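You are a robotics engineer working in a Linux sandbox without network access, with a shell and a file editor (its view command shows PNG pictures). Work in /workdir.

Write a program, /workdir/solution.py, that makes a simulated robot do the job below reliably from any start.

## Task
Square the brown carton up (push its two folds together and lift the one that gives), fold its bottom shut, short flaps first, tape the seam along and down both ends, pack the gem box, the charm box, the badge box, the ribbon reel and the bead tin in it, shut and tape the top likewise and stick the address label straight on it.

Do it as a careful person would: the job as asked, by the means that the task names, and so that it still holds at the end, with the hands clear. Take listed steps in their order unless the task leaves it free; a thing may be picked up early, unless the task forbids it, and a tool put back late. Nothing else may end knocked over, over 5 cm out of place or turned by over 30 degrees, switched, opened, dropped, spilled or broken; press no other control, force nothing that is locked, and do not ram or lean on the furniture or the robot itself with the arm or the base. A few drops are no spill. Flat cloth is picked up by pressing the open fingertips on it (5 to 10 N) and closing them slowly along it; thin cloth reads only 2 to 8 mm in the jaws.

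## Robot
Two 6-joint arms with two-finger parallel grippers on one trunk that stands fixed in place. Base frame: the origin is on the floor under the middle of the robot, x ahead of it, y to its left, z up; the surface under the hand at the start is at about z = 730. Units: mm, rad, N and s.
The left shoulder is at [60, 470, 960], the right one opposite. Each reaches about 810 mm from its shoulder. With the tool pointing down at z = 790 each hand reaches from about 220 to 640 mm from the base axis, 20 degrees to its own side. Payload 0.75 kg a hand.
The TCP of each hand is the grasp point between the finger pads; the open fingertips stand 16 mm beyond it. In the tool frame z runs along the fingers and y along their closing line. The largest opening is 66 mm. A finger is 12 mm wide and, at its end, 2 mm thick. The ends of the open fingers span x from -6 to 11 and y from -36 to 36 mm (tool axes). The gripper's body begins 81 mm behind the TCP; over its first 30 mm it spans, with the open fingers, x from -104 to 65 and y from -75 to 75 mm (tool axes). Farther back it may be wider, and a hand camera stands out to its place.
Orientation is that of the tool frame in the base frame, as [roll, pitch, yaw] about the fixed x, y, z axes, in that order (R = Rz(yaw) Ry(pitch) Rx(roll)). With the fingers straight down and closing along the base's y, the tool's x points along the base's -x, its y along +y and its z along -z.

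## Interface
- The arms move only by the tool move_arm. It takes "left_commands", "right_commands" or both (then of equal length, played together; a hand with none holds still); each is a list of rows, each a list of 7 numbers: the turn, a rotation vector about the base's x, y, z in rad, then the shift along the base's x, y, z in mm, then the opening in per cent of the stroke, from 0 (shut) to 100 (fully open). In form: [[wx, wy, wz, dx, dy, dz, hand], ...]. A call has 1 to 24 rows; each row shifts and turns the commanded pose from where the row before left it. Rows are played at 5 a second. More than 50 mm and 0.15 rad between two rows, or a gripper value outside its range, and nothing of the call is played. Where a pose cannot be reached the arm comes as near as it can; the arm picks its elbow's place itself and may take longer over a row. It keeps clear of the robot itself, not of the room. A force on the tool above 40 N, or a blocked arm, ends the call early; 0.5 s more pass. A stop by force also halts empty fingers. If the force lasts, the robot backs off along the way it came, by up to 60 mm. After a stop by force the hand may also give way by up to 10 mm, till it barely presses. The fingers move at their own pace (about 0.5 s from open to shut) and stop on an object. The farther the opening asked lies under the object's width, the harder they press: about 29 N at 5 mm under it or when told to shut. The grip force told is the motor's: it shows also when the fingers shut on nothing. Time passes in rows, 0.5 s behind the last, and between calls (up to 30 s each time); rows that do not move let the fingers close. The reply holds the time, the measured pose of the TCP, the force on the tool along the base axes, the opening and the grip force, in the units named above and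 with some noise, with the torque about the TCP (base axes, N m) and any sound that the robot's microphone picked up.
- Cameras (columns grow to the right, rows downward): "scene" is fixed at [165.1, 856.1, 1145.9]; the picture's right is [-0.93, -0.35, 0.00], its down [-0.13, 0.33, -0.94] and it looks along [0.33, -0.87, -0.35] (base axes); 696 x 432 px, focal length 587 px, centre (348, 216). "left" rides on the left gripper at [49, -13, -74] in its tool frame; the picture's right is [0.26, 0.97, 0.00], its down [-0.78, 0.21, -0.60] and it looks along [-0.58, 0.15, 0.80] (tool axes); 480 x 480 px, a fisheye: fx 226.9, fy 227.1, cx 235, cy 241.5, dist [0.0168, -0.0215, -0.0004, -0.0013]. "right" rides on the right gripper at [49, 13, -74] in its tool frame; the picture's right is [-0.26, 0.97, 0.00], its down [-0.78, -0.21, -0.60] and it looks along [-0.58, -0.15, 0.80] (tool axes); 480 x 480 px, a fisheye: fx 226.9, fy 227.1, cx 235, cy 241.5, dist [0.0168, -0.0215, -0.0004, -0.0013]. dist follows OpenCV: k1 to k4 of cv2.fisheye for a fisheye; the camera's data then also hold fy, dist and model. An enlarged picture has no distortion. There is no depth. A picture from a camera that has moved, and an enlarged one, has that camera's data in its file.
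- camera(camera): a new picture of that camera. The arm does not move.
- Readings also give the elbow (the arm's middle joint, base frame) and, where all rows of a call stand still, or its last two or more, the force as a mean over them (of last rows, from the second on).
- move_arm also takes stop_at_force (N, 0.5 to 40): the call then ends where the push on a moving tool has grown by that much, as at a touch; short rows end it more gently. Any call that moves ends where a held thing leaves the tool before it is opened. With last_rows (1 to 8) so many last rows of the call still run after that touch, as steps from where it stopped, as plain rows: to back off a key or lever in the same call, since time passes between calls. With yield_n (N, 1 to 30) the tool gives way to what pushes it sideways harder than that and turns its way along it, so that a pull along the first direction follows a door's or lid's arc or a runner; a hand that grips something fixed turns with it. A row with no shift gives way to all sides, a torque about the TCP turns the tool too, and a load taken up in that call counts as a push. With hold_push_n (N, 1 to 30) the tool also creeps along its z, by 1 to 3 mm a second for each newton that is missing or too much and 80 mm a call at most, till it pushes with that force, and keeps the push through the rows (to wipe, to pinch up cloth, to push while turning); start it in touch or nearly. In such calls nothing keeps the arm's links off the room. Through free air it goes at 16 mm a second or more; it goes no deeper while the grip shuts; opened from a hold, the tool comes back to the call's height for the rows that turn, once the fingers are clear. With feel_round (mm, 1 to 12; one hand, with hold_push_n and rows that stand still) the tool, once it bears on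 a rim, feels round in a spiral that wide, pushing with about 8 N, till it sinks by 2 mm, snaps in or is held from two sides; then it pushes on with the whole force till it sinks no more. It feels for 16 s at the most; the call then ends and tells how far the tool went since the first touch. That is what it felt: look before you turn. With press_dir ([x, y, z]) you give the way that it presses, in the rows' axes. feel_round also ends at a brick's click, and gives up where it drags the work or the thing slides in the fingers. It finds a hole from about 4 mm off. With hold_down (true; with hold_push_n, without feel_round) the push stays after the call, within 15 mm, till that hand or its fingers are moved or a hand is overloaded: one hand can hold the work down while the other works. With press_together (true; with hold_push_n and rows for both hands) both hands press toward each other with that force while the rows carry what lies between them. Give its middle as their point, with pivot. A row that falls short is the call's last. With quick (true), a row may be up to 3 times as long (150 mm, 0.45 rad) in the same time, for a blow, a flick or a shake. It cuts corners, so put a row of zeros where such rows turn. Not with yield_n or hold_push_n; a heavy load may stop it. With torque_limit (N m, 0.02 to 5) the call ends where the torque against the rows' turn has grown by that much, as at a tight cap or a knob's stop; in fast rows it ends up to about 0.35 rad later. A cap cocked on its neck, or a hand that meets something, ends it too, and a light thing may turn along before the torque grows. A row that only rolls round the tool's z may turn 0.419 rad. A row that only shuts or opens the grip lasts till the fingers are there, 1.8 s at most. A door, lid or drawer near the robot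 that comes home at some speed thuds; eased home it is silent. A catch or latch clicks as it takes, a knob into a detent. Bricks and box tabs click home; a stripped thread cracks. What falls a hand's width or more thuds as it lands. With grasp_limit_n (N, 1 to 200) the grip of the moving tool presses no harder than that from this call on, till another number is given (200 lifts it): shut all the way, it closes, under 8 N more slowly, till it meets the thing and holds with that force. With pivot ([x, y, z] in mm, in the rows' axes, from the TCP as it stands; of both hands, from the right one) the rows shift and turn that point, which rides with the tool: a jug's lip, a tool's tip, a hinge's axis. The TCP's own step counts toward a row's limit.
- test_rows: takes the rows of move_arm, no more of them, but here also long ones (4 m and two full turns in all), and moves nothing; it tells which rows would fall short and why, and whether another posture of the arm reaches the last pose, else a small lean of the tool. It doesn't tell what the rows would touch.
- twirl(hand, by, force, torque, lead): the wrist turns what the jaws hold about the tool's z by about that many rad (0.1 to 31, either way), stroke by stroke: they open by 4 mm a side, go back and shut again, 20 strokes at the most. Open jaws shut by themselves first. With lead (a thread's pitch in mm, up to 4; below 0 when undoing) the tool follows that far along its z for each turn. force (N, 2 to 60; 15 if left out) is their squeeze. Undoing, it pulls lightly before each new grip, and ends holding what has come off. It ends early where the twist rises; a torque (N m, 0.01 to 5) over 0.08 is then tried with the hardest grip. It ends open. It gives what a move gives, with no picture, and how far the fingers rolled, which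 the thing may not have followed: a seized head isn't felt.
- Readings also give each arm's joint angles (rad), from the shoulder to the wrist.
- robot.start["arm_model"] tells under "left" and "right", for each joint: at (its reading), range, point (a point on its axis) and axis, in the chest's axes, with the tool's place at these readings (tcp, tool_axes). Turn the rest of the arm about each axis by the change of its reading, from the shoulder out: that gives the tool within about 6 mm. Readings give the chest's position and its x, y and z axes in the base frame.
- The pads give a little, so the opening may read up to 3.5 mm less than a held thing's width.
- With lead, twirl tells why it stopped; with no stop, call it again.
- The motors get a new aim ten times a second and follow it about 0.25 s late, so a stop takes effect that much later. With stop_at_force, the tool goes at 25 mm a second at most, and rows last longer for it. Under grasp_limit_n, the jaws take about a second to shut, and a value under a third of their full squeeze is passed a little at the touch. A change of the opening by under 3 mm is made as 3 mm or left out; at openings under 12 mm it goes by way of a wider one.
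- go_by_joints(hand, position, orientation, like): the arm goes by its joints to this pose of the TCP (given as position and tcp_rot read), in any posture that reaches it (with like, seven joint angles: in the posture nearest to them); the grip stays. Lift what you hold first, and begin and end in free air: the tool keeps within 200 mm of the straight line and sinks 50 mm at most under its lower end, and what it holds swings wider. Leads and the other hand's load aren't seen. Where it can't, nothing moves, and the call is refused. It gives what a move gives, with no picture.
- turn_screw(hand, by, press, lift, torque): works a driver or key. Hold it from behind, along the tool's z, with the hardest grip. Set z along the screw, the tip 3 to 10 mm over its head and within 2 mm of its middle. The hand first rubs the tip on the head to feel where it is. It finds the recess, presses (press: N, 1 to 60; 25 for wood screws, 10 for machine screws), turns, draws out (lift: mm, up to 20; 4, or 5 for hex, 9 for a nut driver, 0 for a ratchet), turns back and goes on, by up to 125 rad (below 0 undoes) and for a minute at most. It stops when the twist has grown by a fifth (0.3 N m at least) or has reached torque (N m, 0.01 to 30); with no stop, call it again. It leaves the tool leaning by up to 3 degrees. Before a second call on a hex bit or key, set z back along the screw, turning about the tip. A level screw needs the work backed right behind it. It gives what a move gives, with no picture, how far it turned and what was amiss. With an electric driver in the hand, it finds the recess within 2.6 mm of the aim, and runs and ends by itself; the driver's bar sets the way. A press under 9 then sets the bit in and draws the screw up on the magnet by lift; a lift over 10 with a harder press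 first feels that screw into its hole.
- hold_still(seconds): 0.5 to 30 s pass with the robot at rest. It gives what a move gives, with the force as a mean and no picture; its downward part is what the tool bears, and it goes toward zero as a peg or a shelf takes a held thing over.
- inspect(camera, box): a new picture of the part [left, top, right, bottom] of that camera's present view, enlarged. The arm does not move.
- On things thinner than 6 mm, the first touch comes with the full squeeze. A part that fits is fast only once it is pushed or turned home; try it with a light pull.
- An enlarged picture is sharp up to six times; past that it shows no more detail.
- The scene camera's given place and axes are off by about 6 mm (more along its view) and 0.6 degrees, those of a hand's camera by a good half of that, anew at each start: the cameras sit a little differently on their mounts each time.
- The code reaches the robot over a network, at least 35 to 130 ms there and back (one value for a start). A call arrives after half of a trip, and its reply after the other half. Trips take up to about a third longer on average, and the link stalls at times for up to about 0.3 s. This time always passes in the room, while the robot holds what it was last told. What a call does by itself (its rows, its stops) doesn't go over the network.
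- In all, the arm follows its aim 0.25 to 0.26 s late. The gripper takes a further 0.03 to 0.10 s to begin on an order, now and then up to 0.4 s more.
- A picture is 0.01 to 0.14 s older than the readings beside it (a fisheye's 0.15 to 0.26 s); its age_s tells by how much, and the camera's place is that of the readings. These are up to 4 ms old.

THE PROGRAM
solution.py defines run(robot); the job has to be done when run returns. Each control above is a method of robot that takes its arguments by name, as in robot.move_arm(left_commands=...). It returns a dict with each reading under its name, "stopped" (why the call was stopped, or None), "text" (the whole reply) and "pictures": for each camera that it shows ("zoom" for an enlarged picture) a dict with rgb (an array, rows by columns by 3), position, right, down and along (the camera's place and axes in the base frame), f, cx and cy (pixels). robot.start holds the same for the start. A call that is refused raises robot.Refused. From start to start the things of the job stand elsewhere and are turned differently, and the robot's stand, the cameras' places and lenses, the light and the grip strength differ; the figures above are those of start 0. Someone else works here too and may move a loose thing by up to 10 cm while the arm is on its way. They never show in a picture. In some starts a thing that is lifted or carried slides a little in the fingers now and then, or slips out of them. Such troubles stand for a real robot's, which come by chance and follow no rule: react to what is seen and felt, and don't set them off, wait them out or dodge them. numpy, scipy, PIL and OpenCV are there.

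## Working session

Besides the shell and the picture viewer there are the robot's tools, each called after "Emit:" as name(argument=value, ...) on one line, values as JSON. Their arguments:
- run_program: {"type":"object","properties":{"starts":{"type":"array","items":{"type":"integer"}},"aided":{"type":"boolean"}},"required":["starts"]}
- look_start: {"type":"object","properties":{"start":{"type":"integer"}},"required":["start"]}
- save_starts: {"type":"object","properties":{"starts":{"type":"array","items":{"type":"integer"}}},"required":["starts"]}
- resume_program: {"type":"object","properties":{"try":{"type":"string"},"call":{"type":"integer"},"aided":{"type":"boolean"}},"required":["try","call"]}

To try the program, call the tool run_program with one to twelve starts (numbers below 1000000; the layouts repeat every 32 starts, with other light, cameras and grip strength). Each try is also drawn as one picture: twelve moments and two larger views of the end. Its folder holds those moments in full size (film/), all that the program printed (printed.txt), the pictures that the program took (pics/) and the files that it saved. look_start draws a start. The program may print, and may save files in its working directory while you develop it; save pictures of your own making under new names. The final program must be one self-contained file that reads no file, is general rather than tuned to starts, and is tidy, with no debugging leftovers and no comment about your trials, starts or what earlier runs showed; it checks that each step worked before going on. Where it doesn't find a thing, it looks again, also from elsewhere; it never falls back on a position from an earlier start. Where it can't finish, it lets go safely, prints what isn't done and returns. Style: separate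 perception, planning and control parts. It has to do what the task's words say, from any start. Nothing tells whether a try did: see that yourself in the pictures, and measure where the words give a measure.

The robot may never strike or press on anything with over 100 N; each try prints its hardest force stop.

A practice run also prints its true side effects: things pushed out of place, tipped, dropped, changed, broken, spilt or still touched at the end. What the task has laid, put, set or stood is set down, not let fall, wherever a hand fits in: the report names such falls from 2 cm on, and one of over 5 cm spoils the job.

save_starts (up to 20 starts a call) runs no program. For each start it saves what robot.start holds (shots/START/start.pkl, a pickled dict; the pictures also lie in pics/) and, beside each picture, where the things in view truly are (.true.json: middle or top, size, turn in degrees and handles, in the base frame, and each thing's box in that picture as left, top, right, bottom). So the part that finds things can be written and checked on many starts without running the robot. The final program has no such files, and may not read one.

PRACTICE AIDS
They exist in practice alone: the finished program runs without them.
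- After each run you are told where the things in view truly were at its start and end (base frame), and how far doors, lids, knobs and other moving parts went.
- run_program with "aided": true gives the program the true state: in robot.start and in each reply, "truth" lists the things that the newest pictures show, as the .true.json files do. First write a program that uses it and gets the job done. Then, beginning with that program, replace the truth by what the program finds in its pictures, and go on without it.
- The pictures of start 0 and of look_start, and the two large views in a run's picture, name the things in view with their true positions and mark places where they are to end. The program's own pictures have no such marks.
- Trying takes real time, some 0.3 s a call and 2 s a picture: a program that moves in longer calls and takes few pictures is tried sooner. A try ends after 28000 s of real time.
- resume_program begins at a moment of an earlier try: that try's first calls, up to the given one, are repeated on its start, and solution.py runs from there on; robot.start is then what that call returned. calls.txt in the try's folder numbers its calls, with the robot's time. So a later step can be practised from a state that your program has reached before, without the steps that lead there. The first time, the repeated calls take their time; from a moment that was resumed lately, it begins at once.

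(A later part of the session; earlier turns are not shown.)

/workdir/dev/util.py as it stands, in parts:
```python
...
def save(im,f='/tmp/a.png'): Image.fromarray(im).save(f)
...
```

```bash
cd /workdir; sed -n 270,325p runs/105_start234/calls.txt | tr '\n' ';'; echo; sed -n 395,503p runs/105_start234/calls.txt | tr '\n' ';'; echo; echo; grep -n -v "move_arm$\|hold_still$\|camera$\|go_by_joints$" runs/105_start230/calls.txt runs/105_start241/calls.txt runs/105_start234/calls.txt| head; sed -n 280,345p runs/105_start241/calls.txt | tr '\n' ';'; echo; echo; sed -n 590,680p runs/105_start230/calls.txt | tr '\n' ';'; ls runs/105_start241/pics | grep png | sed -n 50,75p | tr '\n' ' '; ls runs/105_start230/pics | grep png | sed -n 100,135p | tr '\n' ' '; sed -n 1666,1760p solution.py; sed -n 2378,2390p solution.py; tail -45 solution.py
```

```text
270 481.4 s hold_still;271 481.5 s camera;272 482.3 s move_arm;273 484.7 s move_arm;274 485.7 s move_arm;275 486.7 s move_arm;276 487.6 s move_arm;277 489.0 s move_arm;278 491.2 s move_arm;279 495.4 s move_arm;280 496.8 s move_arm;281 499.6 s move_arm;282 501.2 s move_arm;283 502.6 s move_arm;284 504.5 s move_arm;285 506.5 s move_arm;286 509.9 s move_arm;287 514.1 s move_arm;288 516.4 s move_arm;289 517.8 s move_arm;290 520.1 s move_arm;291 523.3 s move_arm;292 526.9 s move_arm;293 528.0 s hold_still;294 528.0 s camera;295 532.1 s move_arm;296 533.1 s hold_still;297 533.2 s camera;298 539.4 s move_arm;299 540.6 s move_arm;300 541.5 s move_arm;301 542.9 s move_arm;302 544.3 s move_arm;303 545.7 s move_arm;304 547.1 s move_arm;305 548.5 s move_arm;306 549.2 s move_arm;307 550.6 s move_arm;308 552.0 s move_arm;309 554.0 s move_arm;310 555.6 s move_arm;311 557.0 s move_arm;312 558.3 s move_arm;313 559.2 s move_arm;314 560.0 s move_arm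;315 562.2 s move_arm;316 563.2 s move_arm;317 563.9 s move_arm;318 565.5 s move_arm;319 566.7 s move_arm;320 567.9 s move_arm;321 569.1 s move_arm;322 570.3 s move_arm;323 571.3 s hold_still;324 571.4 s camera;325 573.2 s move_arm;
395 676.5 s move_arm;396 677.9 s move_arm;397 680.6 s move_arm;398 682.2 s move_arm;399 683.6 s move_arm;400 685.6 s move_arm;401 687.6 s move_arm;402 691.0 s move_arm;403 695.2 s move_arm;404 697.4 s move_arm;405 698.9 s move_arm;406 701.1 s move_arm;407 704.3 s move_arm;408 708.1 s move_arm;409 709.2 s hold_still;410 709.3 s camera;411 713.3 s move_arm;412 714.4 s hold_still;413 714.5 s camera;414 728.2 s move_arm;415 730.2 s move_arm;416 735.5 s move_arm;417 736.7 s move_arm;418 737.9 s move_arm;419 738.9 s move_arm;420 739.9 s move_arm;421 740.8 s move_arm;422 742.2 s move_arm;423 743.4 s move_arm;424 744.4 s move_arm;425 745.5 s move_arm;426 746.8 s move_arm;427 748.0 s move_arm;428 749.2 s move_arm;429 750.6 s move_arm;430 751.8 s move_arm;431 757.3 s move_arm;432 758.7 s move_arm;433 759.7 s hold_still;434 759.8 s camera;435 765.1 s move_arm;436 766.2 s hold_still;437 766.3 s camera;438 768.5 s move_arm;439 769.6 s move_arm;440 770.6 s move_arm;441 771.8 s move_arm;442 773.2 s move_arm;443 774.6 s move_arm;444 776.1 s move_arm;445 777.5 s move_arm;446 778.3 s move_arm;447 779.7 s move_arm;448 781.2 s move_arm;449 783.2 s move_arm;450 784.5 s move_arm;451 785.9 s move_arm;452 787.3 s move_arm;453 788.1 s move_arm;454 788.9 s move_arm;455 790.9 s move_arm;456 791.6 s move_arm;457 792.4 s move_arm;458 794.0 s move_arm;459 795.4 s move_arm;460 796.5 s move_arm;461 797.7 s move_arm;462 799.1 s move_arm;463 800.2 s hold_still;464 800.3 s camera;465 802.3 s move_arm;466 803.4 s hold_still;467 803.4 s camera;468 805.6 s move_arm;469 806.7 s hold_still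;470 806.8 s camera;471 811.6 s move_arm;472 813.9 s move_arm;473 815.0 s hold_still;474 815.0 s camera;475 816.0 s move_arm;476 817.0 s move_arm;477 818.6 s move_arm;478 819.6 s move_arm;479 823.0 s move_arm;480 823.9 s move_arm;481 828.2 s move_arm;482 829.3 s hold_still;483 829.3 s camera;484 830.2 s move_arm;485 832.7 s move_arm;486 833.7 s move_arm;487 834.6 s move_arm;488 835.6 s move_arm;489 837.0 s move_arm;490 839.2 s move_arm;491 843.4 s move_arm;492 845.0 s move_arm;493 847.8 s move_arm;494 849.4 s move_arm;495 850.6 s move_arm;496 852.6 s move_arm;497 854.6 s move_arm;498 858.0 s move_arm;499 862.2 s move_arm;500 864.4 s move_arm;501 866.0 s move_arm;502 868.2 s move_arm;503 871.4 s move_arm;

280 447.5 s move_arm;281 448.5 s hold_still;282 448.6 s camera;283 449.5 s move_arm;284 450.7 s move_arm;285 452.9 s move_arm;286 455.1 s move_arm;287 456.1 s hold_still;288 456.2 s camera;289 457.2 s move_arm;290 458.3 s hold_still;291 458.3 s camera;292 459.4 s move_arm;293 460.5 s hold_still;294 460.5 s camera;295 462.3 s move_arm;296 463.3 s hold_still;297 463.4 s camera;298 465.6 s move_arm;299 466.7 s hold_still;300 466.8 s camera;301 468.6 s move_arm;302 469.6 s hold_still;303 469.7 s camera;304 472.4 s move_arm;305 473.4 s hold_still;306 473.5 s camera;307 475.3 s move_arm;308 476.4 s hold_still;309 476.4 s camera;310 480.2 s move_arm;311 481.3 s hold_still;312 481.4 s camera;313 483.0 s move_arm;314 484.0 s hold_still;315 484.1 s camera;316 486.1 s move_arm;317 487.1 s hold_still;318 487.2 s camera;319 489.0 s move_arm;320 490.1 s hold_still;321 490.1 s camera;322 492.2 s move_arm;323 493.2 s hold_still;324 493.3 s camera;325 495.1 s move_arm;326 496.2 s hold_still;327 496.2 s camera;328 498.3 s move_arm;329 499.3 s hold_still;330 499.4 s camera;331 501.3 s move_arm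;332 502.3 s hold_still;333 502.4 s camera;334 503.4 s move_arm;335 504.5 s move_arm;336 506.5 s move_arm;337 508.7 s move_arm;338 509.8 s hold_still;339 509.8 s camera;340 510.9 s move_arm;341 512.0 s hold_still;342 512.0 s camera;343 513.1 s move_arm;344 514.2 s hold_still;345 514.2 s camera;

590 952.8 s move_arm;591 953.8 s move_arm;592 957.6 s move_arm;593 958.7 s hold_still;594 958.8 s camera;595 959.8 s move_arm;596 961.2 s move_arm;597 963.2 s move_arm;598 965.2 s move_arm;599 969.0 s move_arm;600 973.3 s move_arm;601 976.0 s move_arm;602 976.8 s go_by_joints;603 980.6 s move_arm;604 981.7 s hold_still;605 981.8 s camera;606 983.5 s move_arm;607 984.6 s hold_still;608 984.7 s camera;609 988.0 s move_arm;610 989.0 s go_by_joints;611 994.4 s move_arm;612 995.8 s move_arm;613 997.9 s move_arm;614 999.2 s move_arm;615 1000.6 s move_arm;616 1002.1 s move_arm;617 1003.5 s move_arm;618 1005.0 s move_arm;619 1005.8 s move_arm;620 1007.3 s move_arm;621 1008.7 s move_arm;622 1010.7 s move_arm;623 1012.1 s move_arm;624 1013.5 s move_arm;625 1014.9 s move_arm;626 1015.7 s move_arm;627 1016.5 s move_arm;628 1018.5 s move_arm;629 1019.3 s move_arm;630 1020.3 s move_arm;631 1022.0 s move_arm;632 1023.2 s move_arm;633 1024.4 s move_arm;634 1025.6 s move_arm;635 1027.9 s move_arm;636 1029.0 s hold_still;637 1029.1 s camera;638 1031.6 s move_arm;639 1032.7 s hold_still;640 1032.8 s camera;641 1035.7 s move_arm;642 1037.2 s move_arm;643 1039.2 s move_arm;644 1043.2 s move_arm;645 1048.8 s move_arm;646 1051.4 s move_arm;647 1053.7 s move_arm;648 1054.8 s move_arm;649 1057.1 s move_arm;650 1060.3 s move_arm;651 1063.9 s move_arm;652 1065.0 s hold_still;653 1065.1 s camera;654 1069.8 s move_arm;655 1070.9 s hold_still;656 1071.0 s camera;657 1073.3 s move_arm;658 1074.4 s move_arm;659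 1075.4 s move_arm;660 1076.6 s move_arm;661 1078.0 s move_arm;662 1079.5 s move_arm;663 1081.0 s move_arm;664 1082.5 s move_arm;665 1083.3 s move_arm;666 1084.7 s move_arm;667 1086.1 s move_arm;668 1088.2 s move_arm;669 1089.6 s move_arm;670 1091.0 s move_arm;671 1092.4 s move_arm;672 1093.2 s move_arm;673 1094.2 s move_arm;674 1096.2 s move_arm;675 1097.0 s move_arm;676 1098.2 s move_arm;677 1099.8 s move_arm;678 1101.0 s move_arm;679 1102.3 s move_arm;680 1103.5 s move_arm;290_right.png 293_right.png 297_left.png 300_left.png 304_left.png 307_left.png 310_left.png 313_left.png 316_left.png 319_left.png 326_right.png 329_right.png 332_right.png 335_right.png 338_right.png 341_right.png 344_right.png 347_right.png 351_left.png 354_left.png 357_left.png 360_left.png 363_left.png 366_left.png 369_left.png 372_left.png 710_left.png 713_right.png 740_right.png 743_right.png 746_right.png 749_right.png 752_right.png 756_right.png 759_right.png 762_right.png 765_right.png 768_right.png 774_right.png 777_right.png 780_right.png 783_right.png 786_right.png 789_right.png 792_right.png 795_right.png 801_right.png 804_right.png 807_right.png 810_right.png 814_right.png 817_right.png 820_right.png 823_right.png 829_right.png 832_right.png 835_right.png 838_right.png 841_right.png 844_right.png 847_right.png 850_right.png     def _play(self, orders, **options):
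        """Command lists of joint angles."""
        poses = {s: [self.arm[s].commanded] for s in orders}
        for row in zip(*orders.values()):
            ends = {s: chain(s, q)[0] for s, q in zip(orders, row)}
            n = max(1, *(math.ceil(max(d / 49, a / 0.145)) for d, a in (gap(poses[s][-1], ends[s]) for s in orders)))
            for s in orders:
                poses[s] += [blend(poses[s][-1], ends[s], (i + 1) / n) for i in range(n)]
        for first in range(0, len(next(iter(poses.values()))) - 1, 24):
            part = {s: p[first:first + 25] for s, p in poses.items()}
            rows = {s + '_commands': [floats(rotvec(B[:3, :3] @ A[:3, :3].T), B[:3, 3] - A[:3, 3], self.arm[s].grip)
                                      for A, B in zip(p, p[1:])] for s, p in part.items()}
            self.reply = self.robot.move_arm(**rows, **options)
            text = self.reply['text']
            short = [max(float(d), 50 * float(a)) for d, a in re.findall(r'short by ([\d.]+) mm and ([\d.]+) rad', text)]
            if self.reply['stopped'] or ('out of reach' in text and max(short, default=99) > 7):
                self._broke_off(part)
                raise Slipped('the grip was lost') if 'left the tool' in text else Stuck('a move ended early')
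            for s in orders:
                self.arm[s].commanded = part[s][-1]
                self.arm[s].in_step &= not short
        for s in orders:
            self.arm[s].sent = orders[s][-1]

    def _broke_off(self, part):
        for s, arm in self.arm.items():
            arm.in_step = False
            if 'measured one' in self.reply['text']:
                arm.assume(arm.read)
            elif s in part:
                passed = between(part[s][:1] + part[s], 2.0, 0.01)
                arm.assume(min(passed, key=lambda T: np.dot(gap(T, arm.read), (1, 30))))

    def move(self, left=None, right=None, grip=None, push=None, step=35.0, turn=0.11):
        """Lead the tools along straight lines through poses; at the end they push with the forces given."""
        paths = {s: p if isinstance(p, list) else [p] for s, p in zip(SIDE, (left, right)) if p is not None}
        dense = {s: [self.arm[s].goal] for s in paths}
        for ends in zip(*paths.values()):
            starts = [p[-1] for p in dense.values()]
            n = max(1, *(math.ceil(max(d / step, a / turn)) for d, a in map(gap, starts, ends)))
            for s, A, B in zip(paths, starts, ends):
                dense[s] += [blend(A, B, (i + 1) / n) for i in range(n)]
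        postures_ = {}
        for s in paths:
            arm = self.arm[s]
            postures_[s], least = follow(s, dense[s][1:], arm.aim + arm.offsets)
            if least < -0.15:
                raise Stuck('the %s hand cannot reach its place' % s)
        orders = {}
        for s, qs in postures_.items():
            arm = self.arm[s]
            forces = np.linspace(arm.push, np.array((push or {}).get(s, (0, 0, 0)), float), len(qs) + 1)[1:]
            orders[s] = [arm.order(q - arm.offsets, f) for q, f in zip(qs, forces)]
        for s, opening in (grip or {}).items():
            self.arm[s].grip = 100 * min(opening / STROKE, 1.0)
        self._play(orders)

    def settle(self, *sides, within=1.0):
        """Make up for what the tools still lack of their goals, in free air."""
        for _ in range(3):
            orders = {}
            for s in sides:
                arm = self.arm[s]
                d, a = gap(arm.at, arm.goal)
                if d > within or a > 0.012 * within:
                    lack = arm.aim - arm.q
                    arm.bias = arm.sent - arm.q - arm.way * FRICTION_PLAY - arm.give(arm.aim, arm.push)
                    arm.way = np.where(np.abs(lack) > 0.001, np.sign(lack), arm.way)
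                    orders[s] = [arm.order(arm.aim, arm.push)] * 2
            if not orders:
                return
            self._play(orders)
        for s in sides:
            if np.linalg.norm(self.arm[s].lag) > 8:
                self.arm[s].bias = np.zeros(6)
                raise Stuck('the %s hand meets something' % s)

    def fingers(self, **openings):
        for s, opening in openings.items():
            self.arm[s].grip = 100 * min(opening / STROKE, 1.0)
        self._play({s: [self.arm[s].sent] * 3 for s in openings})

    @contextlib.contextmanager
    def light_grip(self, side, force):
        """For a while, a hand that grips much harder than with this force grips only with that."""
        limit = lambda newtons: self._play({side: [self.arm[side].sent] * 2}, grasp_limit_n=newtons)
        limit(force if self.reply[side + '_finger_force'] > 1.25 * force else 200)
        try:
            yield
        finally:
            limit(200)

    def wait(self, seconds):
        self.reply = self.robot.hold_still(seconds=seconds)

    carton, views = crew.find_carton(), []
    K = carton.K
    for rise, more in ((40, 0), (55, 25)):
        for side in SIDE:
            end = apply(K, (SIDE[side] * LONG, 0, 20))
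            turn = wrap(heading(SIDE[side] * K[:3, 0]) - heading(shoulder(side) - end))
            views.append(crew.look_at(side, end, 230, rise, np.clip(turn, -70 - more, 70 + more)))
        shown = tape_shown(views, K)
        if np.isfinite(shown).all() and shown.min() > 0.04:
            break
    return shown.min() > 0.025




def press_label(crew):
    """Press the laid label down all along."""
    world = crew.world
    dab = dabbing(world, label_place(world.carton.K, world.label.half), crew.arm['right'].at)
    crew.fly('left', dab(50, 60), dab(50, 0), dab(-50, 0))
    crew.move(dab(50, 15), grip={'left': 0})
    crew.settle('left', within=3)
    for x in np.linspace(50, -50, 7):
        crew.move([dab(x, 12), dab(x, 3)], step=10)
        crew.move([dab(x, -2)] * 2, push={'left': (0, 0, -10)})
        crew.move(dab(x, 12), step=6)
    crew.move(dab(-50, 60), step=15)


def stick_label(crew):
    label, carton = crew.world.label, crew.find_carton()
    if not label.laid:
        if not crew.arm['right'].holds:
            take_label(crew)
        lay_label(crew)
    press_label(crew)
    carton.sure = False
    views = crew.find(carton, *CARTON_OUTLOOKS)
    seen = label_on_top(label, views, carton.K)
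    if seen is None or abs(seen[2]) > 8:
        print('Not done well: the label does not lie straight on the top')


STEPS = (('looking the table over', Crew.survey), ('squaring the carton', square_carton),
         ('standing it bottom up', stand_for_shutting, ON_FLAPS), ('shutting and taping its bottom', shut_carton, ON_FLAPS),
         ('turning it over', turn_over), ('packing it', pack), ('shutting and taping its top', shut_carton, ON_BOTTOM),
         ('sticking the label on', stick_label))


def run(robot):
    crew = Crew(robot)
    for done, (_, *step) in enumerate(STEPS):
        try:
            persist(crew, *step)
        except Exception as trouble:
            print('Giving up (%s). Not done: %s' % (trouble, ', '.join(what for what, *_ in STEPS[done:])))
            break
    crew.clear_away()
```

```bash
cd /workdir; cat > /tmp/mm.py <<'E'
import sys
from PIL import Image, ImageDraw
out=sys.argv[1]; fs=sys.argv[2:]
n=len(fs); c=4
W=Image.new('RGB',(480*c,480*((n+c-1)//c)))
for i,f in enumerate(fs):
    im=Image.open(f).convert('RGB'); im.thumbnail((480,480)); ImageDraw.Draw(im).text((5,5),f[-28:],fill='yellow'); W.paste(im,((i%c)*480,(i//c)*480))
W.save(out)
E
P=runs/105_start234/pics; python3 /tmp/mm.py /tmp/a234.png $P/289_right.png $P/292_right.png $P/300_right.png $P/312_right.png $P/336_left.png $P/339_right.png $P/433_right.png $P/534_right.png
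```

```text
(no output)
```

View /tmp/a234.png

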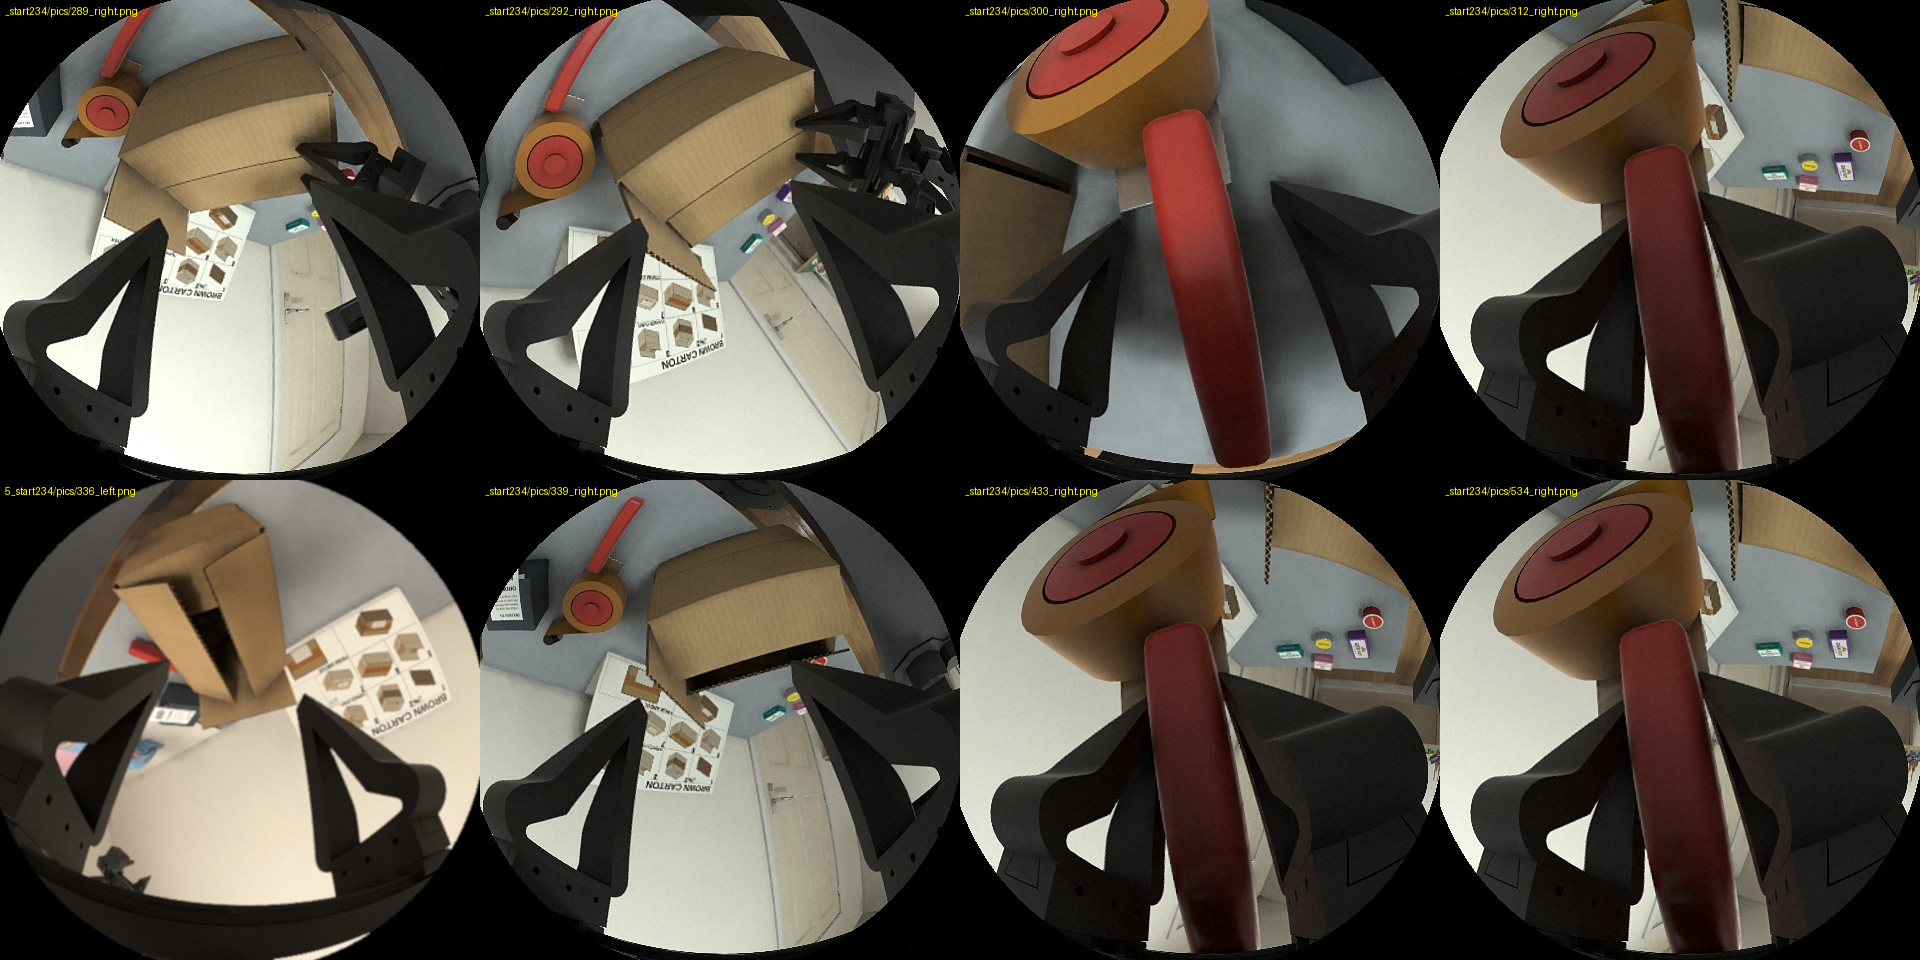

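```bash
cd /workdir; P=runs/105_start234/pics; ls $P | grep png | tr '\n' ' '; grep camera runs/105_start234/calls.txt | tr '\n' ';' | sed 's/ s camera//g'; echo; Q=runs/105_start230/pics;  ls $Q | grep png | sort -n | sed -n 70,125p | tr '\n' ' '; echo;  grep camera runs/105_start230/calls.txt | sed -n 70,125p| tr '\n' ';' | sed 's/ s camera//g'; echo; R=runs/105_start241/pics;  ls $R | grep png | sort -n | sed -n 30,55p | tr '\n' ' '; grep camera runs/105_start241/calls.txt | sed -n 30,55p| tr '\n' ';' | sed 's/ s camera//g'; grep go_by runs/105_start230/calls.txt | tr '\n' ';'; sed -n 2236,2274p solution.py; sed -n 440,498p solution.py; sed -n 1761,1800p solution.py; grep -n "def seen_in_hand" -A22 solution.py;  grep -n "def sighted" -A40 solution.py
```

```text
000_left.png 000_right.png 000_scene.png 008_right.png 011_right.png 015_right.png 018_right.png 022_right.png 026_right.png 029_right.png 033_right.png 037_right.png 041_right.png 044_right.png 048_right.png 051_right.png 056_left.png 060_left.png 063_left.png 067_left.png 070_left.png 074_left.png 077_left.png 081_left.png 085_left.png 089_left.png 092_left.png 096_left.png 099_left.png 105_left.png 108_right.png 120_left.png 123_right.png 163_left.png 167_right.png 186_left.png 189_right.png 204_left.png 208_right.png 224_left.png 227_right.png 231_right.png 234_left.png 237_left.png 240_left.png 243_right.png 256_left.png 261_right.png 289_right.png 292_right.png 296_right.png 300_right.png 312_right.png 336_left.png 339_right.png 368_right.png 371_right.png 380_left.png 383_right.png 411_right.png 415_right.png 418_right.png 422_right.png 433_right.png 458_left.png 461_right.png 483_left.png 486_right.png 514_right.png 517_right.png 520_right.png 524_right.png 534_right.png 7 8.6;10 11.4;13 14.5;16 17.4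;19 21.0;22 25.0;25 28.6;28 31.3;31 36.3;34 42.8;37 46.6;40 49.8;43 53.6;47 59.8;50 62.5;53 65.6;56 68.5;59 72.1;62 76.0;65 79.5;68 82.2;71 87.2;74 93.5;77 97.2;80 100.4;83 104.1;87 123.7;90 127.7;99 148.7;102 154.7;135 237.7;138 243.8;154 289.2;157 292.7;171 320.2;174 325.4;189 354.8;192 358.2;195 361.2;198 365.9;201 369.5;204 375.3;207 377.6;219 404.9;223 411.9;250 448.5;253 451.6;256 457.0;260 465.2;271 481.5;294 528.0;297 533.2;324 571.4;327 574.4;336 590.8;339 594.3;366 631.6;369 634.5;372 638.0;376 646.4;387 662.4;410 709.3;413 714.5;434 759.8;437 766.3;464 800.3;467 803.4;470 806.8;474 815.0;483 829.3;
465_right.png 476_left.png 479_left.png 482_right.png 486_left.png 497_left.png 500_right.png 511_left.png 514_left.png 517_right.png 521_left.png 534_left.png 537_right.png 548_left.png 555_left.png 558_right.png 570_left.png 573_right.png 595_left.png 599_right.png 627_right.png 630_right.png 633_right.png 637_right.png 649_right.png 660_left.png 663_left.png 693_right.png 696_right.png 710_left.png 713_right.png 740_right.png 743_right.png 746_right.png 749_right.png 752_right.png 756_right.png 759_right.png 762_right.png 765_right.png 768_right.png 774_right.png 777_right.png 780_right.png 783_right.png 786_right.png 789_right.png 792_right.png 795_right.png 801_right.png 804_right.png 807_right.png 810_right.png 814_right.png 817_right.png 820_right.png 
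433 723.4;437 727.4;447 742.0;450 746.9;461 760.8;464 765.3;467 767.8;471 772.7;483 789.8;486 791.8;497 806.0;503 817.6;506 821.9;518 844.5;521 849.2;542 886.8;546 891.4;573 927.2;576 930.5;579 934.0;583 942.7;594 958.8;605 981.8;608 984.7;637 1029.1;640 1032.8;653 1065.1;656 1071.0;683 1106.3;686 1109.5;689 1112.8;692 1115.1;695 1117.6;698 1120.3;701 1123.7;704 1126.7;707 1130.5;710 1133.6;716 1141.0;719 1143.2;722 1145.8;725 1148.5;728 1151.9;731 1154.9;734 1158.8;737 1161.8;743 1169.2;746 1171.4;749 1174.0;752 1176.7;755 1180.2;758 1183.2;761 1187.1;764 1190.1;770 1197.5;773 1199.9;
104_left.png 109_right.png 120_left.png 125_right.png 164_left.png 167_right.png 189_left.png 193_right.png 210_left.png 215_right.png 243_right.png 247_right.png 250_right.png 254_right.png 271_right.png 274_right.png 277_right.png 281_right.png 284_right.png 287_right.png 290_right.png 293_right.png 297_left.png 300_left.png 304_left.png 307_left.png 104 159.3;137 239.1;140 244.9;160 293.9;163 297.0;179 325.3;183 329.7;210 363.7;213 366.7;216 370.1;220 378.9;236 402.8;239 405.0;242 407.4;245 410.4;248 413.8;251 416.7;254 420.5;257 423.4;261 427.6;264 430.4;267 433.4;270 436.3;273 439.5;276 442.6;279 445.7;2 2.4 s go_by_joints;4 4.4 s go_by_joints;144 261.1 s go_by_joints;156 285.6 s go_by_joints;177 325.6 s go_by_joints;181 330.8 s go_by_joints;279 497.0 s go_by_joints;282 506.6 s go_by_joints;299 541.0 s go_by_joints;304 550.9 s go_by_joints;480 785.3 s go_by_joints;500 813.8 s go_by_joints;524 855.6 s go_by_joints;537 879.1 s go_by_joints;539 883.4 s go_by_joints;543 887.7 s go_by_joints;602 976.8 s go_by_joints;610 989.0 s go_by_joints;def fold_long_flaps(crew):
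    """Fold the long flaps one after the other; the left hand is left holding both down."""
    carton = crew.find_carton()
    K = carton.K
    if carton.bends[2:].min() > 75:
        crew.fly('left', hold_pose(K, 50), hold_pose(K, 0))
        return hold_down(crew, K)
    anvil = anvil_path(K) if carton.bends[3] < 25 else anvil_path(K)[:1] * 3
    crew.fly('left', *anvil, far_flap_pose(K, 0, 25), hold_pose(K, 0))
    crew.fly('right', near_flap_pose(K, 0, 25, 60), near_flap_pose(K, 0, 15), near_flap_pose(K, 90, x=-25))
    carton.expect(carton.bent(90, 90, 90), carton.bent(85, 0, 50), carton.bent(85, 50, 50))
    crew.move(anvil[0], near_flap_pose(K, 0, 25, 60), grip={'left': 45, 'right': STROKE})
    crew.arm['left'].way_out = anvil[1::-1]
    crew.move(anvil[1:], [near_flap_pose(K, 0, 15), near_flap_pose(K, 0)])
    stages = [np.linspace(a, b, 5)[1:] for a, b in ((0, 20), (20, 45), (45, 70), (70, 90))]
    for bends in stages:
        b = bends[-1]
        crew.move([anvil[-1]] * 4, [near_flap_pose(K, bend) for bend in bends], step=8,
                  push={'left': along(K, 0, 6 * cs(b), 0), 'right': along(K, 0, -6 * cs(b), -6 * sn(b))})
        if crew.arm['right'].lag @ K[:3, 1] > 8:
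            carton.pinch -= 4
            raise Stuck('a long flap catches on the short ones')
    pin = near_flap_pose(K, 90, up=-1)
    crew.move(right=pin, push={'right': (0, 0, -14)})
    crew.move([left_on_top(K, 150, -65, 50), left_on_top(K, 150, -110, 55)])
    crew.arm['left'].way_out = None
    crew.move(far_flap_pose(K, 0, 25), grip={'left': 0})
    for bends in stages:
        b = bends[-1]
        crew.move([far_flap_pose(K, bend) for bend in bends], [pin] * 4, step=8,
                  push={'left': along(K, 0, 5 * cs(b), -5 * sn(b)), 'right': along(K, 0, -3 * cs(b), -14)})
    crew.move(far_flap_pose(K, 90, up=-1), push={'left': (0, 0, -16)})
    crew.move(right=near_flap_pose(K, 90, up=3), push={'right': (0, 0, -4)})
    crew.move(right=near_flap_pose(K, 90, up=3, x=-25), push={'right': (0, 0, -4)}, step=10)
    crew.move(right=near_flap_pose(K, 90, up=-1, x=-25), push={'right': (0, 0, -14)})
    crew.move(far_flap_pose(K, 90, up=10), push={'left': (0, 0, -3)})
    hold_down(crew, K)
    crew.move(right=near_flap_pose(K, 90, up=12, x=-25), step=5)
    crew.move(right=near_flap_pose(K, 90, 40, 100, x=-25))
        return [block((-33, 86), (-60, 60), (0, 75), self.T), block((-57, -33), (-38, 38), (70, 76), self.T)]


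class Carton(Thing):
    """Its further figures are the angle between its walls, the bends of the four flaps that are to be shut next, and
    the height of its middle when it stands. While it lies that height is 0, and its place is that of its front wall."""
    name, colour, size, span = 'carton', 'brown', 240, 68
    pinch = 18.0  # the opening to which a short flap is pinched against its wall
    lean_allowed = 7  # how far the open long flaps may lean in; less after the short ones would not fold

    @property
    def wall(self):
        return self.x[4]

    @property
    def bends(self):
        return self.x[5:9]

    @property
    def rise(self):
        return round(self.x[9])

    @property
    def K(self):
        return self.middle(self.x)

    def middle(self, x):
        C = on_table(*x[:4])
        return C @ shift(0, 0, round(x[9])) if round(x[9]) else lying(C, x[4])

    def centre_at(self, x):
        return self.middle(x)[:3, 3]

    def variants(self):
        return [vec(0, 0, 0, 0, 2, *OPEN, 0) if self.x is None else self.x, *self.doubts]

    def spread(self, x):
        return (20, 20, 10, 1, *(0.3 if x[4] < 5 else 6,) * 5, 0.01)

    def standing(self, K, rise, bends):
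        """Its figures with its middle at K."""
        return vec(*K[:2, 3], yaw_of(K), K[2, 3] - rise, 90, *bends, rise)

    def bent(self, short, far, near):
        """Its figures with the upper flaps at other bends."""
        return np.r_[self.x[:5], short, short, near, far, self.x[9]]

    def parts(self, x):
        K, rise = self.middle(x), round(x[9])
        shade = [block((-106, 106), (-71, 71), (-rise, 1 - rise), K)] if rise else []
        return {'brown': carton_solids(K, x[4], x[5:9], SHUT if rise == ON_BOTTOM else OPEN) + shade}

    def solids(self):
        return [bounds(self.parts(self.x)['brown'], self.K)]


class World:
    """What is known of the table and the things on it."""

    def jump(self, side, q):
        """Go to a posture close by with the robot's own joint move, which can pass a straight wrist."""
        arm = self.arm[side]
        sent = q + arm.give(q, np.zeros(3))
        T = chain(side, sent)[0]
        self.reply = self.robot.go_by_joints(
            hand=side, position=floats(T[:3, 3]), like=floats(np.insert(sent, 2, 0)),
            orientation=floats(Rotation.from_matrix(T[:3, :3]).as_euler('xyz')))
        arm.assume(T)
        arm.aim, arm.sent, arm.in_step = q, sent, True

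    def swing(self, side, stops, pace=1.0):
        """Turn the joints evenly from one true posture to the next."""
        arm, orders = self.arm[side], []
        arm.bias = np.zeros(6)
        if not arm.in_step:
            with contextlib.suppress(self.robot.Refused):
                self.jump(side, arm.aim)

        def leg(b):
            a = arm.aim
            fine = [chain(side, q)[0] for q in np.linspace(a, b, 11)]
            n = max(np.abs(b - a).max() / 0.2, *(10 * max(d / 44, w / 0.135) for d, w in map(gap, fine, fine[1:])))
            return [arm.order(q, np.zeros(3)) for q in np.linspace(a, b, math.ceil(n / pace + 1e-6) + 1)[1:]]

        for q in stops:
            q = q - arm.offsets
            if q[4] * arm.aim[4] < 0:
                before, after = (arm.aim + q) / 2, (arm.aim + q) / 2
                before[4], after[4] = 0.3 * np.sign(arm.aim[4]), 0.3 * np.sign(q[4])
                self._play({side: orders + leg(before)})
                self.jump(side, after)
                orders = []
            orders += leg(q)
        self._play({side: orders})
        if np.abs(arm.q - arm.aim).max() > 0.8:
            arm.assume(arm.commanded)
            raise Stuck('the %s arm took another posture' % side)

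    def look(self, side):
940:def seen_in_hand(thing, view, held):
941-    """A held thing's pose in the tool's axes, from the pose that it should have; None if it is far from that."""
942-    slid = lambda x: pose(ry(x[3]) @ rx(x[4]) @ rz(x[5]), x[:3]) @ held
943-    model = lambda x: thing.parts_at(view.tool @ slid(x))
944-    found = [fit([view], model, vec(0, 0, z, turn, 0, 0), (8, 1.5, 8, 10, thing.play, thing.play), 3, (16, 10, 5, 3))
945-             for z, turn in ((0, 0), (0, 12), (0, -12), (10, 0))]
946-    best = max(found, key=lambda m: m.hits * m.share)
947-    thing.match = best
948-    return slid(best.x) if best.share >= 0.5 and best.hits >= 20 else None
949-
950-
951-def label_in_hand(label, views, tool, held):
952-    """The held label's pose in the tool's axes, from the pose that it should have; None if it is not there."""
953-    grip = shift(label.HELD, 0, 0)
954-    slid = lambda x: held @ grip @ pose(rz(x[2]), (x[0], x[1], 0)) @ inv(grip)
955-    model = lambda x: {'white': label.drooping(tool @ slid(x), x[3])}
956-    found = [fit(views, model, vec(0, 0, turn, droop), (3, 6, 10, 15), 4, (16, 10, 5, 3))
957-             for turn in (0, -10, 10) for droop in (5, 25)]
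958-    label.match = max(found, key=lambda m: m.hits * m.share)
959-    return slid(label.match.x) if label.match.share >= 0.4 and label.match.hits >= 15 else None
960-
961-
962-def label_on_top(label, views, K):
913:def sighted(thing, views, world, anywhere=True):
914-    """Find a thing in some views: where it was last seen, else anywhere or only near there. Tells whether it is there."""
915-    step, share = 2 + thing.size / 25, thing.shares[not anywhere]
916-    good = lambda m: m.share >= share and m.hits >= 15 + 5 * anywhere
917-    found, variants = [], thing.variants()
918-    if thing.x is not None:
919-        near = best_views(views, thing.centre, 4)
920-        found = [fit(near, thing.parts, x, thing.spread(x), step) for x in variants]
921-    if not any(m.share > share + 0.15 for m in found):
922-        xs, ys = np.arange(world.edge - 20, world.edge + 520, 5), np.arange(-700, 700, 5.0)
923-        height = world.table + thing.centre_at(variants[0])[2] - variants[0][3]
924-        for point in blobs(views, thing.colour, height, thing.size, xs, ys, world.board) if anywhere else [thing.centre]:
925-            for x in variants:
926-                x = np.r_[x[:2] + (point - thing.centre_at(x))[:2], x[2], world.table if anywhere else x[3], x[4:]]
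927-                found.append(locate(best_views(views, point, 4), thing.parts, x, thing.spread(x),
928-                                    thing.span, thing.turns, step, 4 + thing.size / 40))
929-    alike = [t for t in world.loose if t is not thing and world.carton not in (t, thing)]
930-    others = [t.centre[:2] for t in alike if t.x is not None and not t.in_hand]
931-    found = [m for m in found if all(np.linalg.norm(thing.centre_at(m.x)[:2] - c) > 0.3 * thing.size for c in others)]
932-    best = max(found, key=lambda m: (good(m), m.hits * m.share), default=None)
933-    if best and (good(best) or thing.x is None):
934-        thing.hint = best.x[:2]
935-    if best and good(best):
936-        thing.x, thing.match = best.x, best
937-    return best is not None and good(best)
938-
939-
940-def seen_in_hand(thing, view, held):
941-    """A held thing's pose in the tool's axes, from the pose that it should have; None if it is far from that."""
942-    slid = lambda x: pose(ry(x[3]) @ rx(x[4]) @ rz(x[5]), x[:3]) @ held
943-    model = lambda x: thing.parts_at(view.tool @ slid(x))
944-    found = [fit([view], model, vec(0, 0, z, turn, 0, 0), (8, 1.5, 8, 10, thing.play, thing.play), 3, (16, 10, 5, 3))
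945-             for z, turn in ((0, 0), (0, 12), (0, -12), (10, 0))]
946-    best = max(found, key=lambda m: m.hits * m.share)
947-    thing.match = best
948-    return slid(best.x) if best.share >= 0.5 and best.hits >= 20 else None
949-
950-
951-def label_in_hand(label, views, tool, held):
952-    """The held label's pose in the tool's axes, from the pose that it should have; None if it is not there."""
953-    grip = shift(label.HELD, 0, 0)
```

```bash
cd /workdir; P=runs/105_start234/pics; python3 /tmp/mm.py /tmp/b234.png $P/204_left.png $P/208_right.png $P/224_left.png $P/227_right.png $P/240_left.png $P/243_right.png $P/256_left.png $P/261_right.png; Q=runs/105_start230/pics; R=runs/105_start241/pics; python3 /tmp/mm.py /tmp/b230.png $Q/637_right.png $Q/649_right.png $Q/660_left.png $Q/663_left.png $R/254_right.png $R/271_right.png $R/274_right.png $R/277_right.png; sed -n 583,606p runs/105_start230/calls.txt | tr '\n' ';'; echo; sed -n 218,240p runs/105_start241/calls.txt | tr '\n' ';'; echo; sed -n 172,223p runs/105_start234/calls.txt | tr '\n' ';'; ls runs/105_start230/film runs/105_start234/film;  ls $Q | grep png | sort -n | sed -n 92,99p; grep -n "^CARTON_OUTLOOKS\|^GUN_OUTLOOK\|^OPEN\|^SHUT\|^LONG" solution.py; grep -n "def carton_solids" -A24 solution.py; grep -n "def short_flap_path" -B8 -A22 solution.py; grep -n "^class Thing" -A50 solution.py
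```

```text
583 942.7 s camera;584 943.8 s move_arm;585 944.8 s move_arm;586 945.8 s move_arm;587 946.8 s move_arm;588 948.4 s move_arm;589 949.4 s move_arm;590 952.8 s move_arm;591 953.8 s move_arm;592 957.6 s move_arm;593 958.7 s hold_still;594 958.8 s camera;595 959.8 s move_arm;596 961.2 s move_arm;597 963.2 s move_arm;598 965.2 s move_arm;599 969.0 s move_arm;600 973.3 s move_arm;601 976.0 s move_arm;602 976.8 s go_by_joints;603 980.6 s move_arm;604 981.7 s hold_still;605 981.8 s camera;606 983.5 s move_arm;
218 377.8 s move_arm;219 378.9 s hold_still;220 378.9 s camera;221 379.9 s move_arm;222 380.9 s move_arm;223 381.9 s move_arm;224 382.8 s move_arm;225 384.2 s move_arm;226 385.2 s move_arm;227 389.2 s move_arm;228 390.3 s move_arm;229 391.1 s move_arm;230 392.2 s move_arm;231 394.2 s move_arm;232 395.0 s go_by_joints;233 396.8 s move_arm;234 401.7 s move_arm;235 402.8 s hold_still;236 402.8 s camera;237 403.9 s move_arm;238 405.0 s hold_still;239 405.0 s camera;240 406.3 s move_arm;
172 324.3 s move_arm;173 325.3 s hold_still;174 325.4 s camera;175 328.9 s move_arm;176 332.0 s move_arm;177 335.2 s move_arm;178 336.2 s move_arm;179 339.0 s move_arm;180 341.1 s move_arm;181 342.5 s move_arm;182 343.9 s move_arm;183 345.5 s move_arm;184 346.6 s hold_still;185 348.1 s move_arm;186 350.5 s move_arm;187 353.6 s move_arm;188 354.8 s hold_still;189 354.8 s camera;190 357.1 s move_arm;191 358.1 s hold_still;192 358.2 s camera;193 360.1 s move_arm;194 361.1 s hold_still;195 361.2 s camera;196 364.7 s move_arm;197 365.8 s hold_still;198 365.9 s camera;199 368.4 s move_arm;200 369.4 s hold_still;201 369.5 s camera;202 374.1 s move_arm;203 375.2 s hold_still;204 375.3 s camera;205 376.5 s move_arm;206 377.5 s hold_still;207 377.6 s camera;208 387.5 s move_arm;209 390.7 s move_arm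;210 391.7 s move_arm;211 393.1 s move_arm;212 394.5 s move_arm;213 397.1 s move_arm;214 398.2 s move_arm;215 399.6 s move_arm;216 401.2 s move_arm;217 403.8 s move_arm;218 404.9 s hold_still;219 404.9 s camera;220 407.4 s move_arm;221 410.8 s move_arm;222 411.8 s hold_still;223 411.9 s camera;runs/105_start230/film:
00_0s.png
01_47s.png
02_82s.png
03_153s.png
04_219s.png
05_348s.png
06_479s.png
07_697s.png
08_816s.png
09_1009s.png
10_1180s.png
11_1402s.png

runs/105_start234/film:
00_0s.png
01_36s.png
02_62s.png
03_99s.png
04_141s.png
05_200s.png
06_258s.png
07_361s.png
08_457s.png
09_633s.png
10_742s.png
11_871s.png
633_right.png
637_right.png
649_right.png
660_left.png
663_left.png
693_right.png
696_right.png
710_left.png
304:LONG, SHORT = 110.0, 75.0
305:LONG_HINGE, SHORT_HINGE, LONG_FLAP, SHORT_FLAP = 46.0, 42.0, 75.0, 71.0
306:OPEN, SHUT = (0.0, 0.0, 0.0, 0.0), (90.0, 90.0, 90.0, 90.0)
1817:CARTON_OUTLOOKS = (('left', 340, 50, 20), ('right', 340, 50, -20))
1818:GUN_OUTLOOK = 'right', 260, 65
310:def carton_solids(K, wall, upper=OPEN, lower=OPEN):
311-    """Walls and flaps. K is the middle, with x along the seam and z out of an opening; `wall` is the angle between
312-    the walls. The flaps' bends come in the order: end at +x, end at -x, side at +y, side at -y."""
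313-    slant = vec(cs(wall), sn(wall), 0)
314-    sides = ((vec(LONG, 0, 0), wall - 180), (vec(-LONG, 0, 0), wall), (SHORT * slant, 0), (-SHORT * slant, 180))
315-    sizes = 2 * ((SHORT, SHORT_HINGE, SHORT_FLAP),) + 2 * ((LONG, LONG_HINGE, LONG_FLAP),)
316-    solids, face = [], (-BOARD / 2, BOARD / 2)
317-    for (middle, yaw), (half, hinge, length), *bends in zip(sides, sizes, upper, lower):
318-        P = K @ pose(rz(yaw), middle) @ shift(0, BOARD / 2, 0)
319-        solids.append(block((-half - 1, half + 1), face, (-hinge, hinge), P))
320-        for end, bend in zip((1, -1), bends):
321-            solids.append(block((2.5 - half, half - 2.5), face, (0, end * length), P @ pose(rx(end * bend), (0, 0, end * hinge))))
322-    return solids
323-
324-
325-def lying(C, wall):
326-    """The middle of the carton that lies with its front wall at C (x toward its top end)."""
327-    return C @ pose(np.column_stack([(0, -1, 0), UP, (-1, 0, 0)]), (0, -SHORT * cs(wall), BOARD + SHORT * sn(wall)))
328-
329-
330-class Thing:
331-    """Something that is known by its outline. Its first four figures x are its place, its yaw and the table's height;
332-    `parts` gives its solids by colour for any such figures. `doubts` are other figures that it may have by now."""
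333-    x, doubts, sure, in_hand, hint = None, (), False, False, (450, 0)
334-    turns = np.arange(-45, 46, 7.5)
1179-
1180-def end_pose(K, side, inward, up, across=26.0, tilt=20.0):
1181-    """A hand astride an end wall: the middle between its fingertips, from the short flap's hinge."""
1182-    s = SIDE[side]
1183-    R = frame((0, s * sn(tilt), -cs(tilt)), (-s, 0, 0))
1184-    return K @ tip_at(R, (s * (LONG + BOARD / 2 - inward), s * across, SHORT_HINGE + up))
1185-
1186-
1187:def short_flap_path(K, side):
1188-    """The open hand comes from outside a short flap and lays it over with its inner finger. That leans, and bears on
1189-    the flap's edge at first; it is led so that it always pushes on the middle, since the carton would shear."""
1190-    places = [(-75, 55, 26, 34), (-59, 49, 26, 34)]
1191-    for bend in range(0, 81, 10):
1192-        inward, up = on_flap(-BOARD / 2, 0, bend, 49)
1193-        places.append((-inward - 34, up, np.interp(bend, (10, 35), (26, 15)), np.interp(bend, (0, 30), (34, 20))))
1194-    return [end_pose(K, side, *place) for place in places]
1195-
1196-
1197-def short_flap_exit(K, side):
1198-    return [end_pose(K, side, 15, 25), end_pose(K, side, -25, 50), end_pose(K, side, -75, 55, 26, 34)]
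1199-
1200-
1201-def left_on_top(K, x, y, up):
1202-    return K @ tip_at(frame((-sn(45), 0, -cs(45)), (0, -1, 0)), (x, y, LONG_HINGE + up))
1203-
1204-
1205-def anvil_path(K):
1206-    """The left hand comes astride the far long flap and sets a finger against the wall under it."""
1207-    return [left_on_top(K, 150, -65, 90), left_on_top(K, 80, -65, 10), left_on_top(K, 80, -56, 1)]
1208-
1209-
330:class Thing:
331-    """Something that is known by its outline. Its first four figures x are its place, its yaw and the table's height;
332-    `parts` gives its solids by colour for any such figures. `doubts` are other figures that it may have by now."""
333-    x, doubts, sure, in_hand, hint = None, (), False, False, (450, 0)
334-    turns = np.arange(-45, 46, 7.5)
335-    hub, size, span, play = vec(0, 0, 0), 100, 40, 2
336-    shares = 0.45, 0.45  # how much of its outline must show where it is sought, and where it is only checked
337-
338-    @property
339-    def T(self):
340-        return on_table(*self.x[:4])
341-
342-    @property
343-    def centre(self):
344-        return self.centre_at(self.x)
345-
346-    def centre_at(self, x):
347-        """The middle of its colour."""
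348-        return apply(on_table(*x[:4]), self.hub)
349-
350-    def variants(self):
351-        return [np.zeros(4) if self.x is None else self.x, *self.doubts]
352-
353-    def spread(self, x):
354-        """How far each figure may be off."""
355-        return (10, 10, 10, 3)
356-
357-    def put(self, T):
358-        self.x = np.r_[T[:2, 3], yaw_of(T), T[2, 3], self.x[4:]]
359-
360-    def expect(self, x, *doubts):
361-        """Take it to have new figures, unless the next look shows the old ones or some others."""
362-        self.x, self.doubts, self.sure = x, [self.x, *doubts], False
363-
364-
365-class Item(Thing):
366-    """A thing to pack: a box (x along its length) or a drum with a coloured disc on top."""
367-    shares, play, taken = (0.55, 0.55), 4, False
368-
369-    def __init__(self, name, colour, width, height, length=None, disc=None):
370-        self.name, self.colour, self.width, self.height = name, colour, width, height
371-        self.length, self.disc = length or width, disc
372-        self.hub, self.size, self.span = vec(0, 0, height), width, 10 + self.length / 2
373-        self.turns = [0.0] if disc else np.arange(0, 180, 15.0)
374-
375-    def body(self, T):
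376-        if self.disc:
377-            return drum(self.width / 2, (0, self.height), T)
378-        return block((-self.length / 2, self.length / 2), (-self.width / 2, self.width / 2), (0, self.height), T)
379-
380-    def parts_at(self, T):
```

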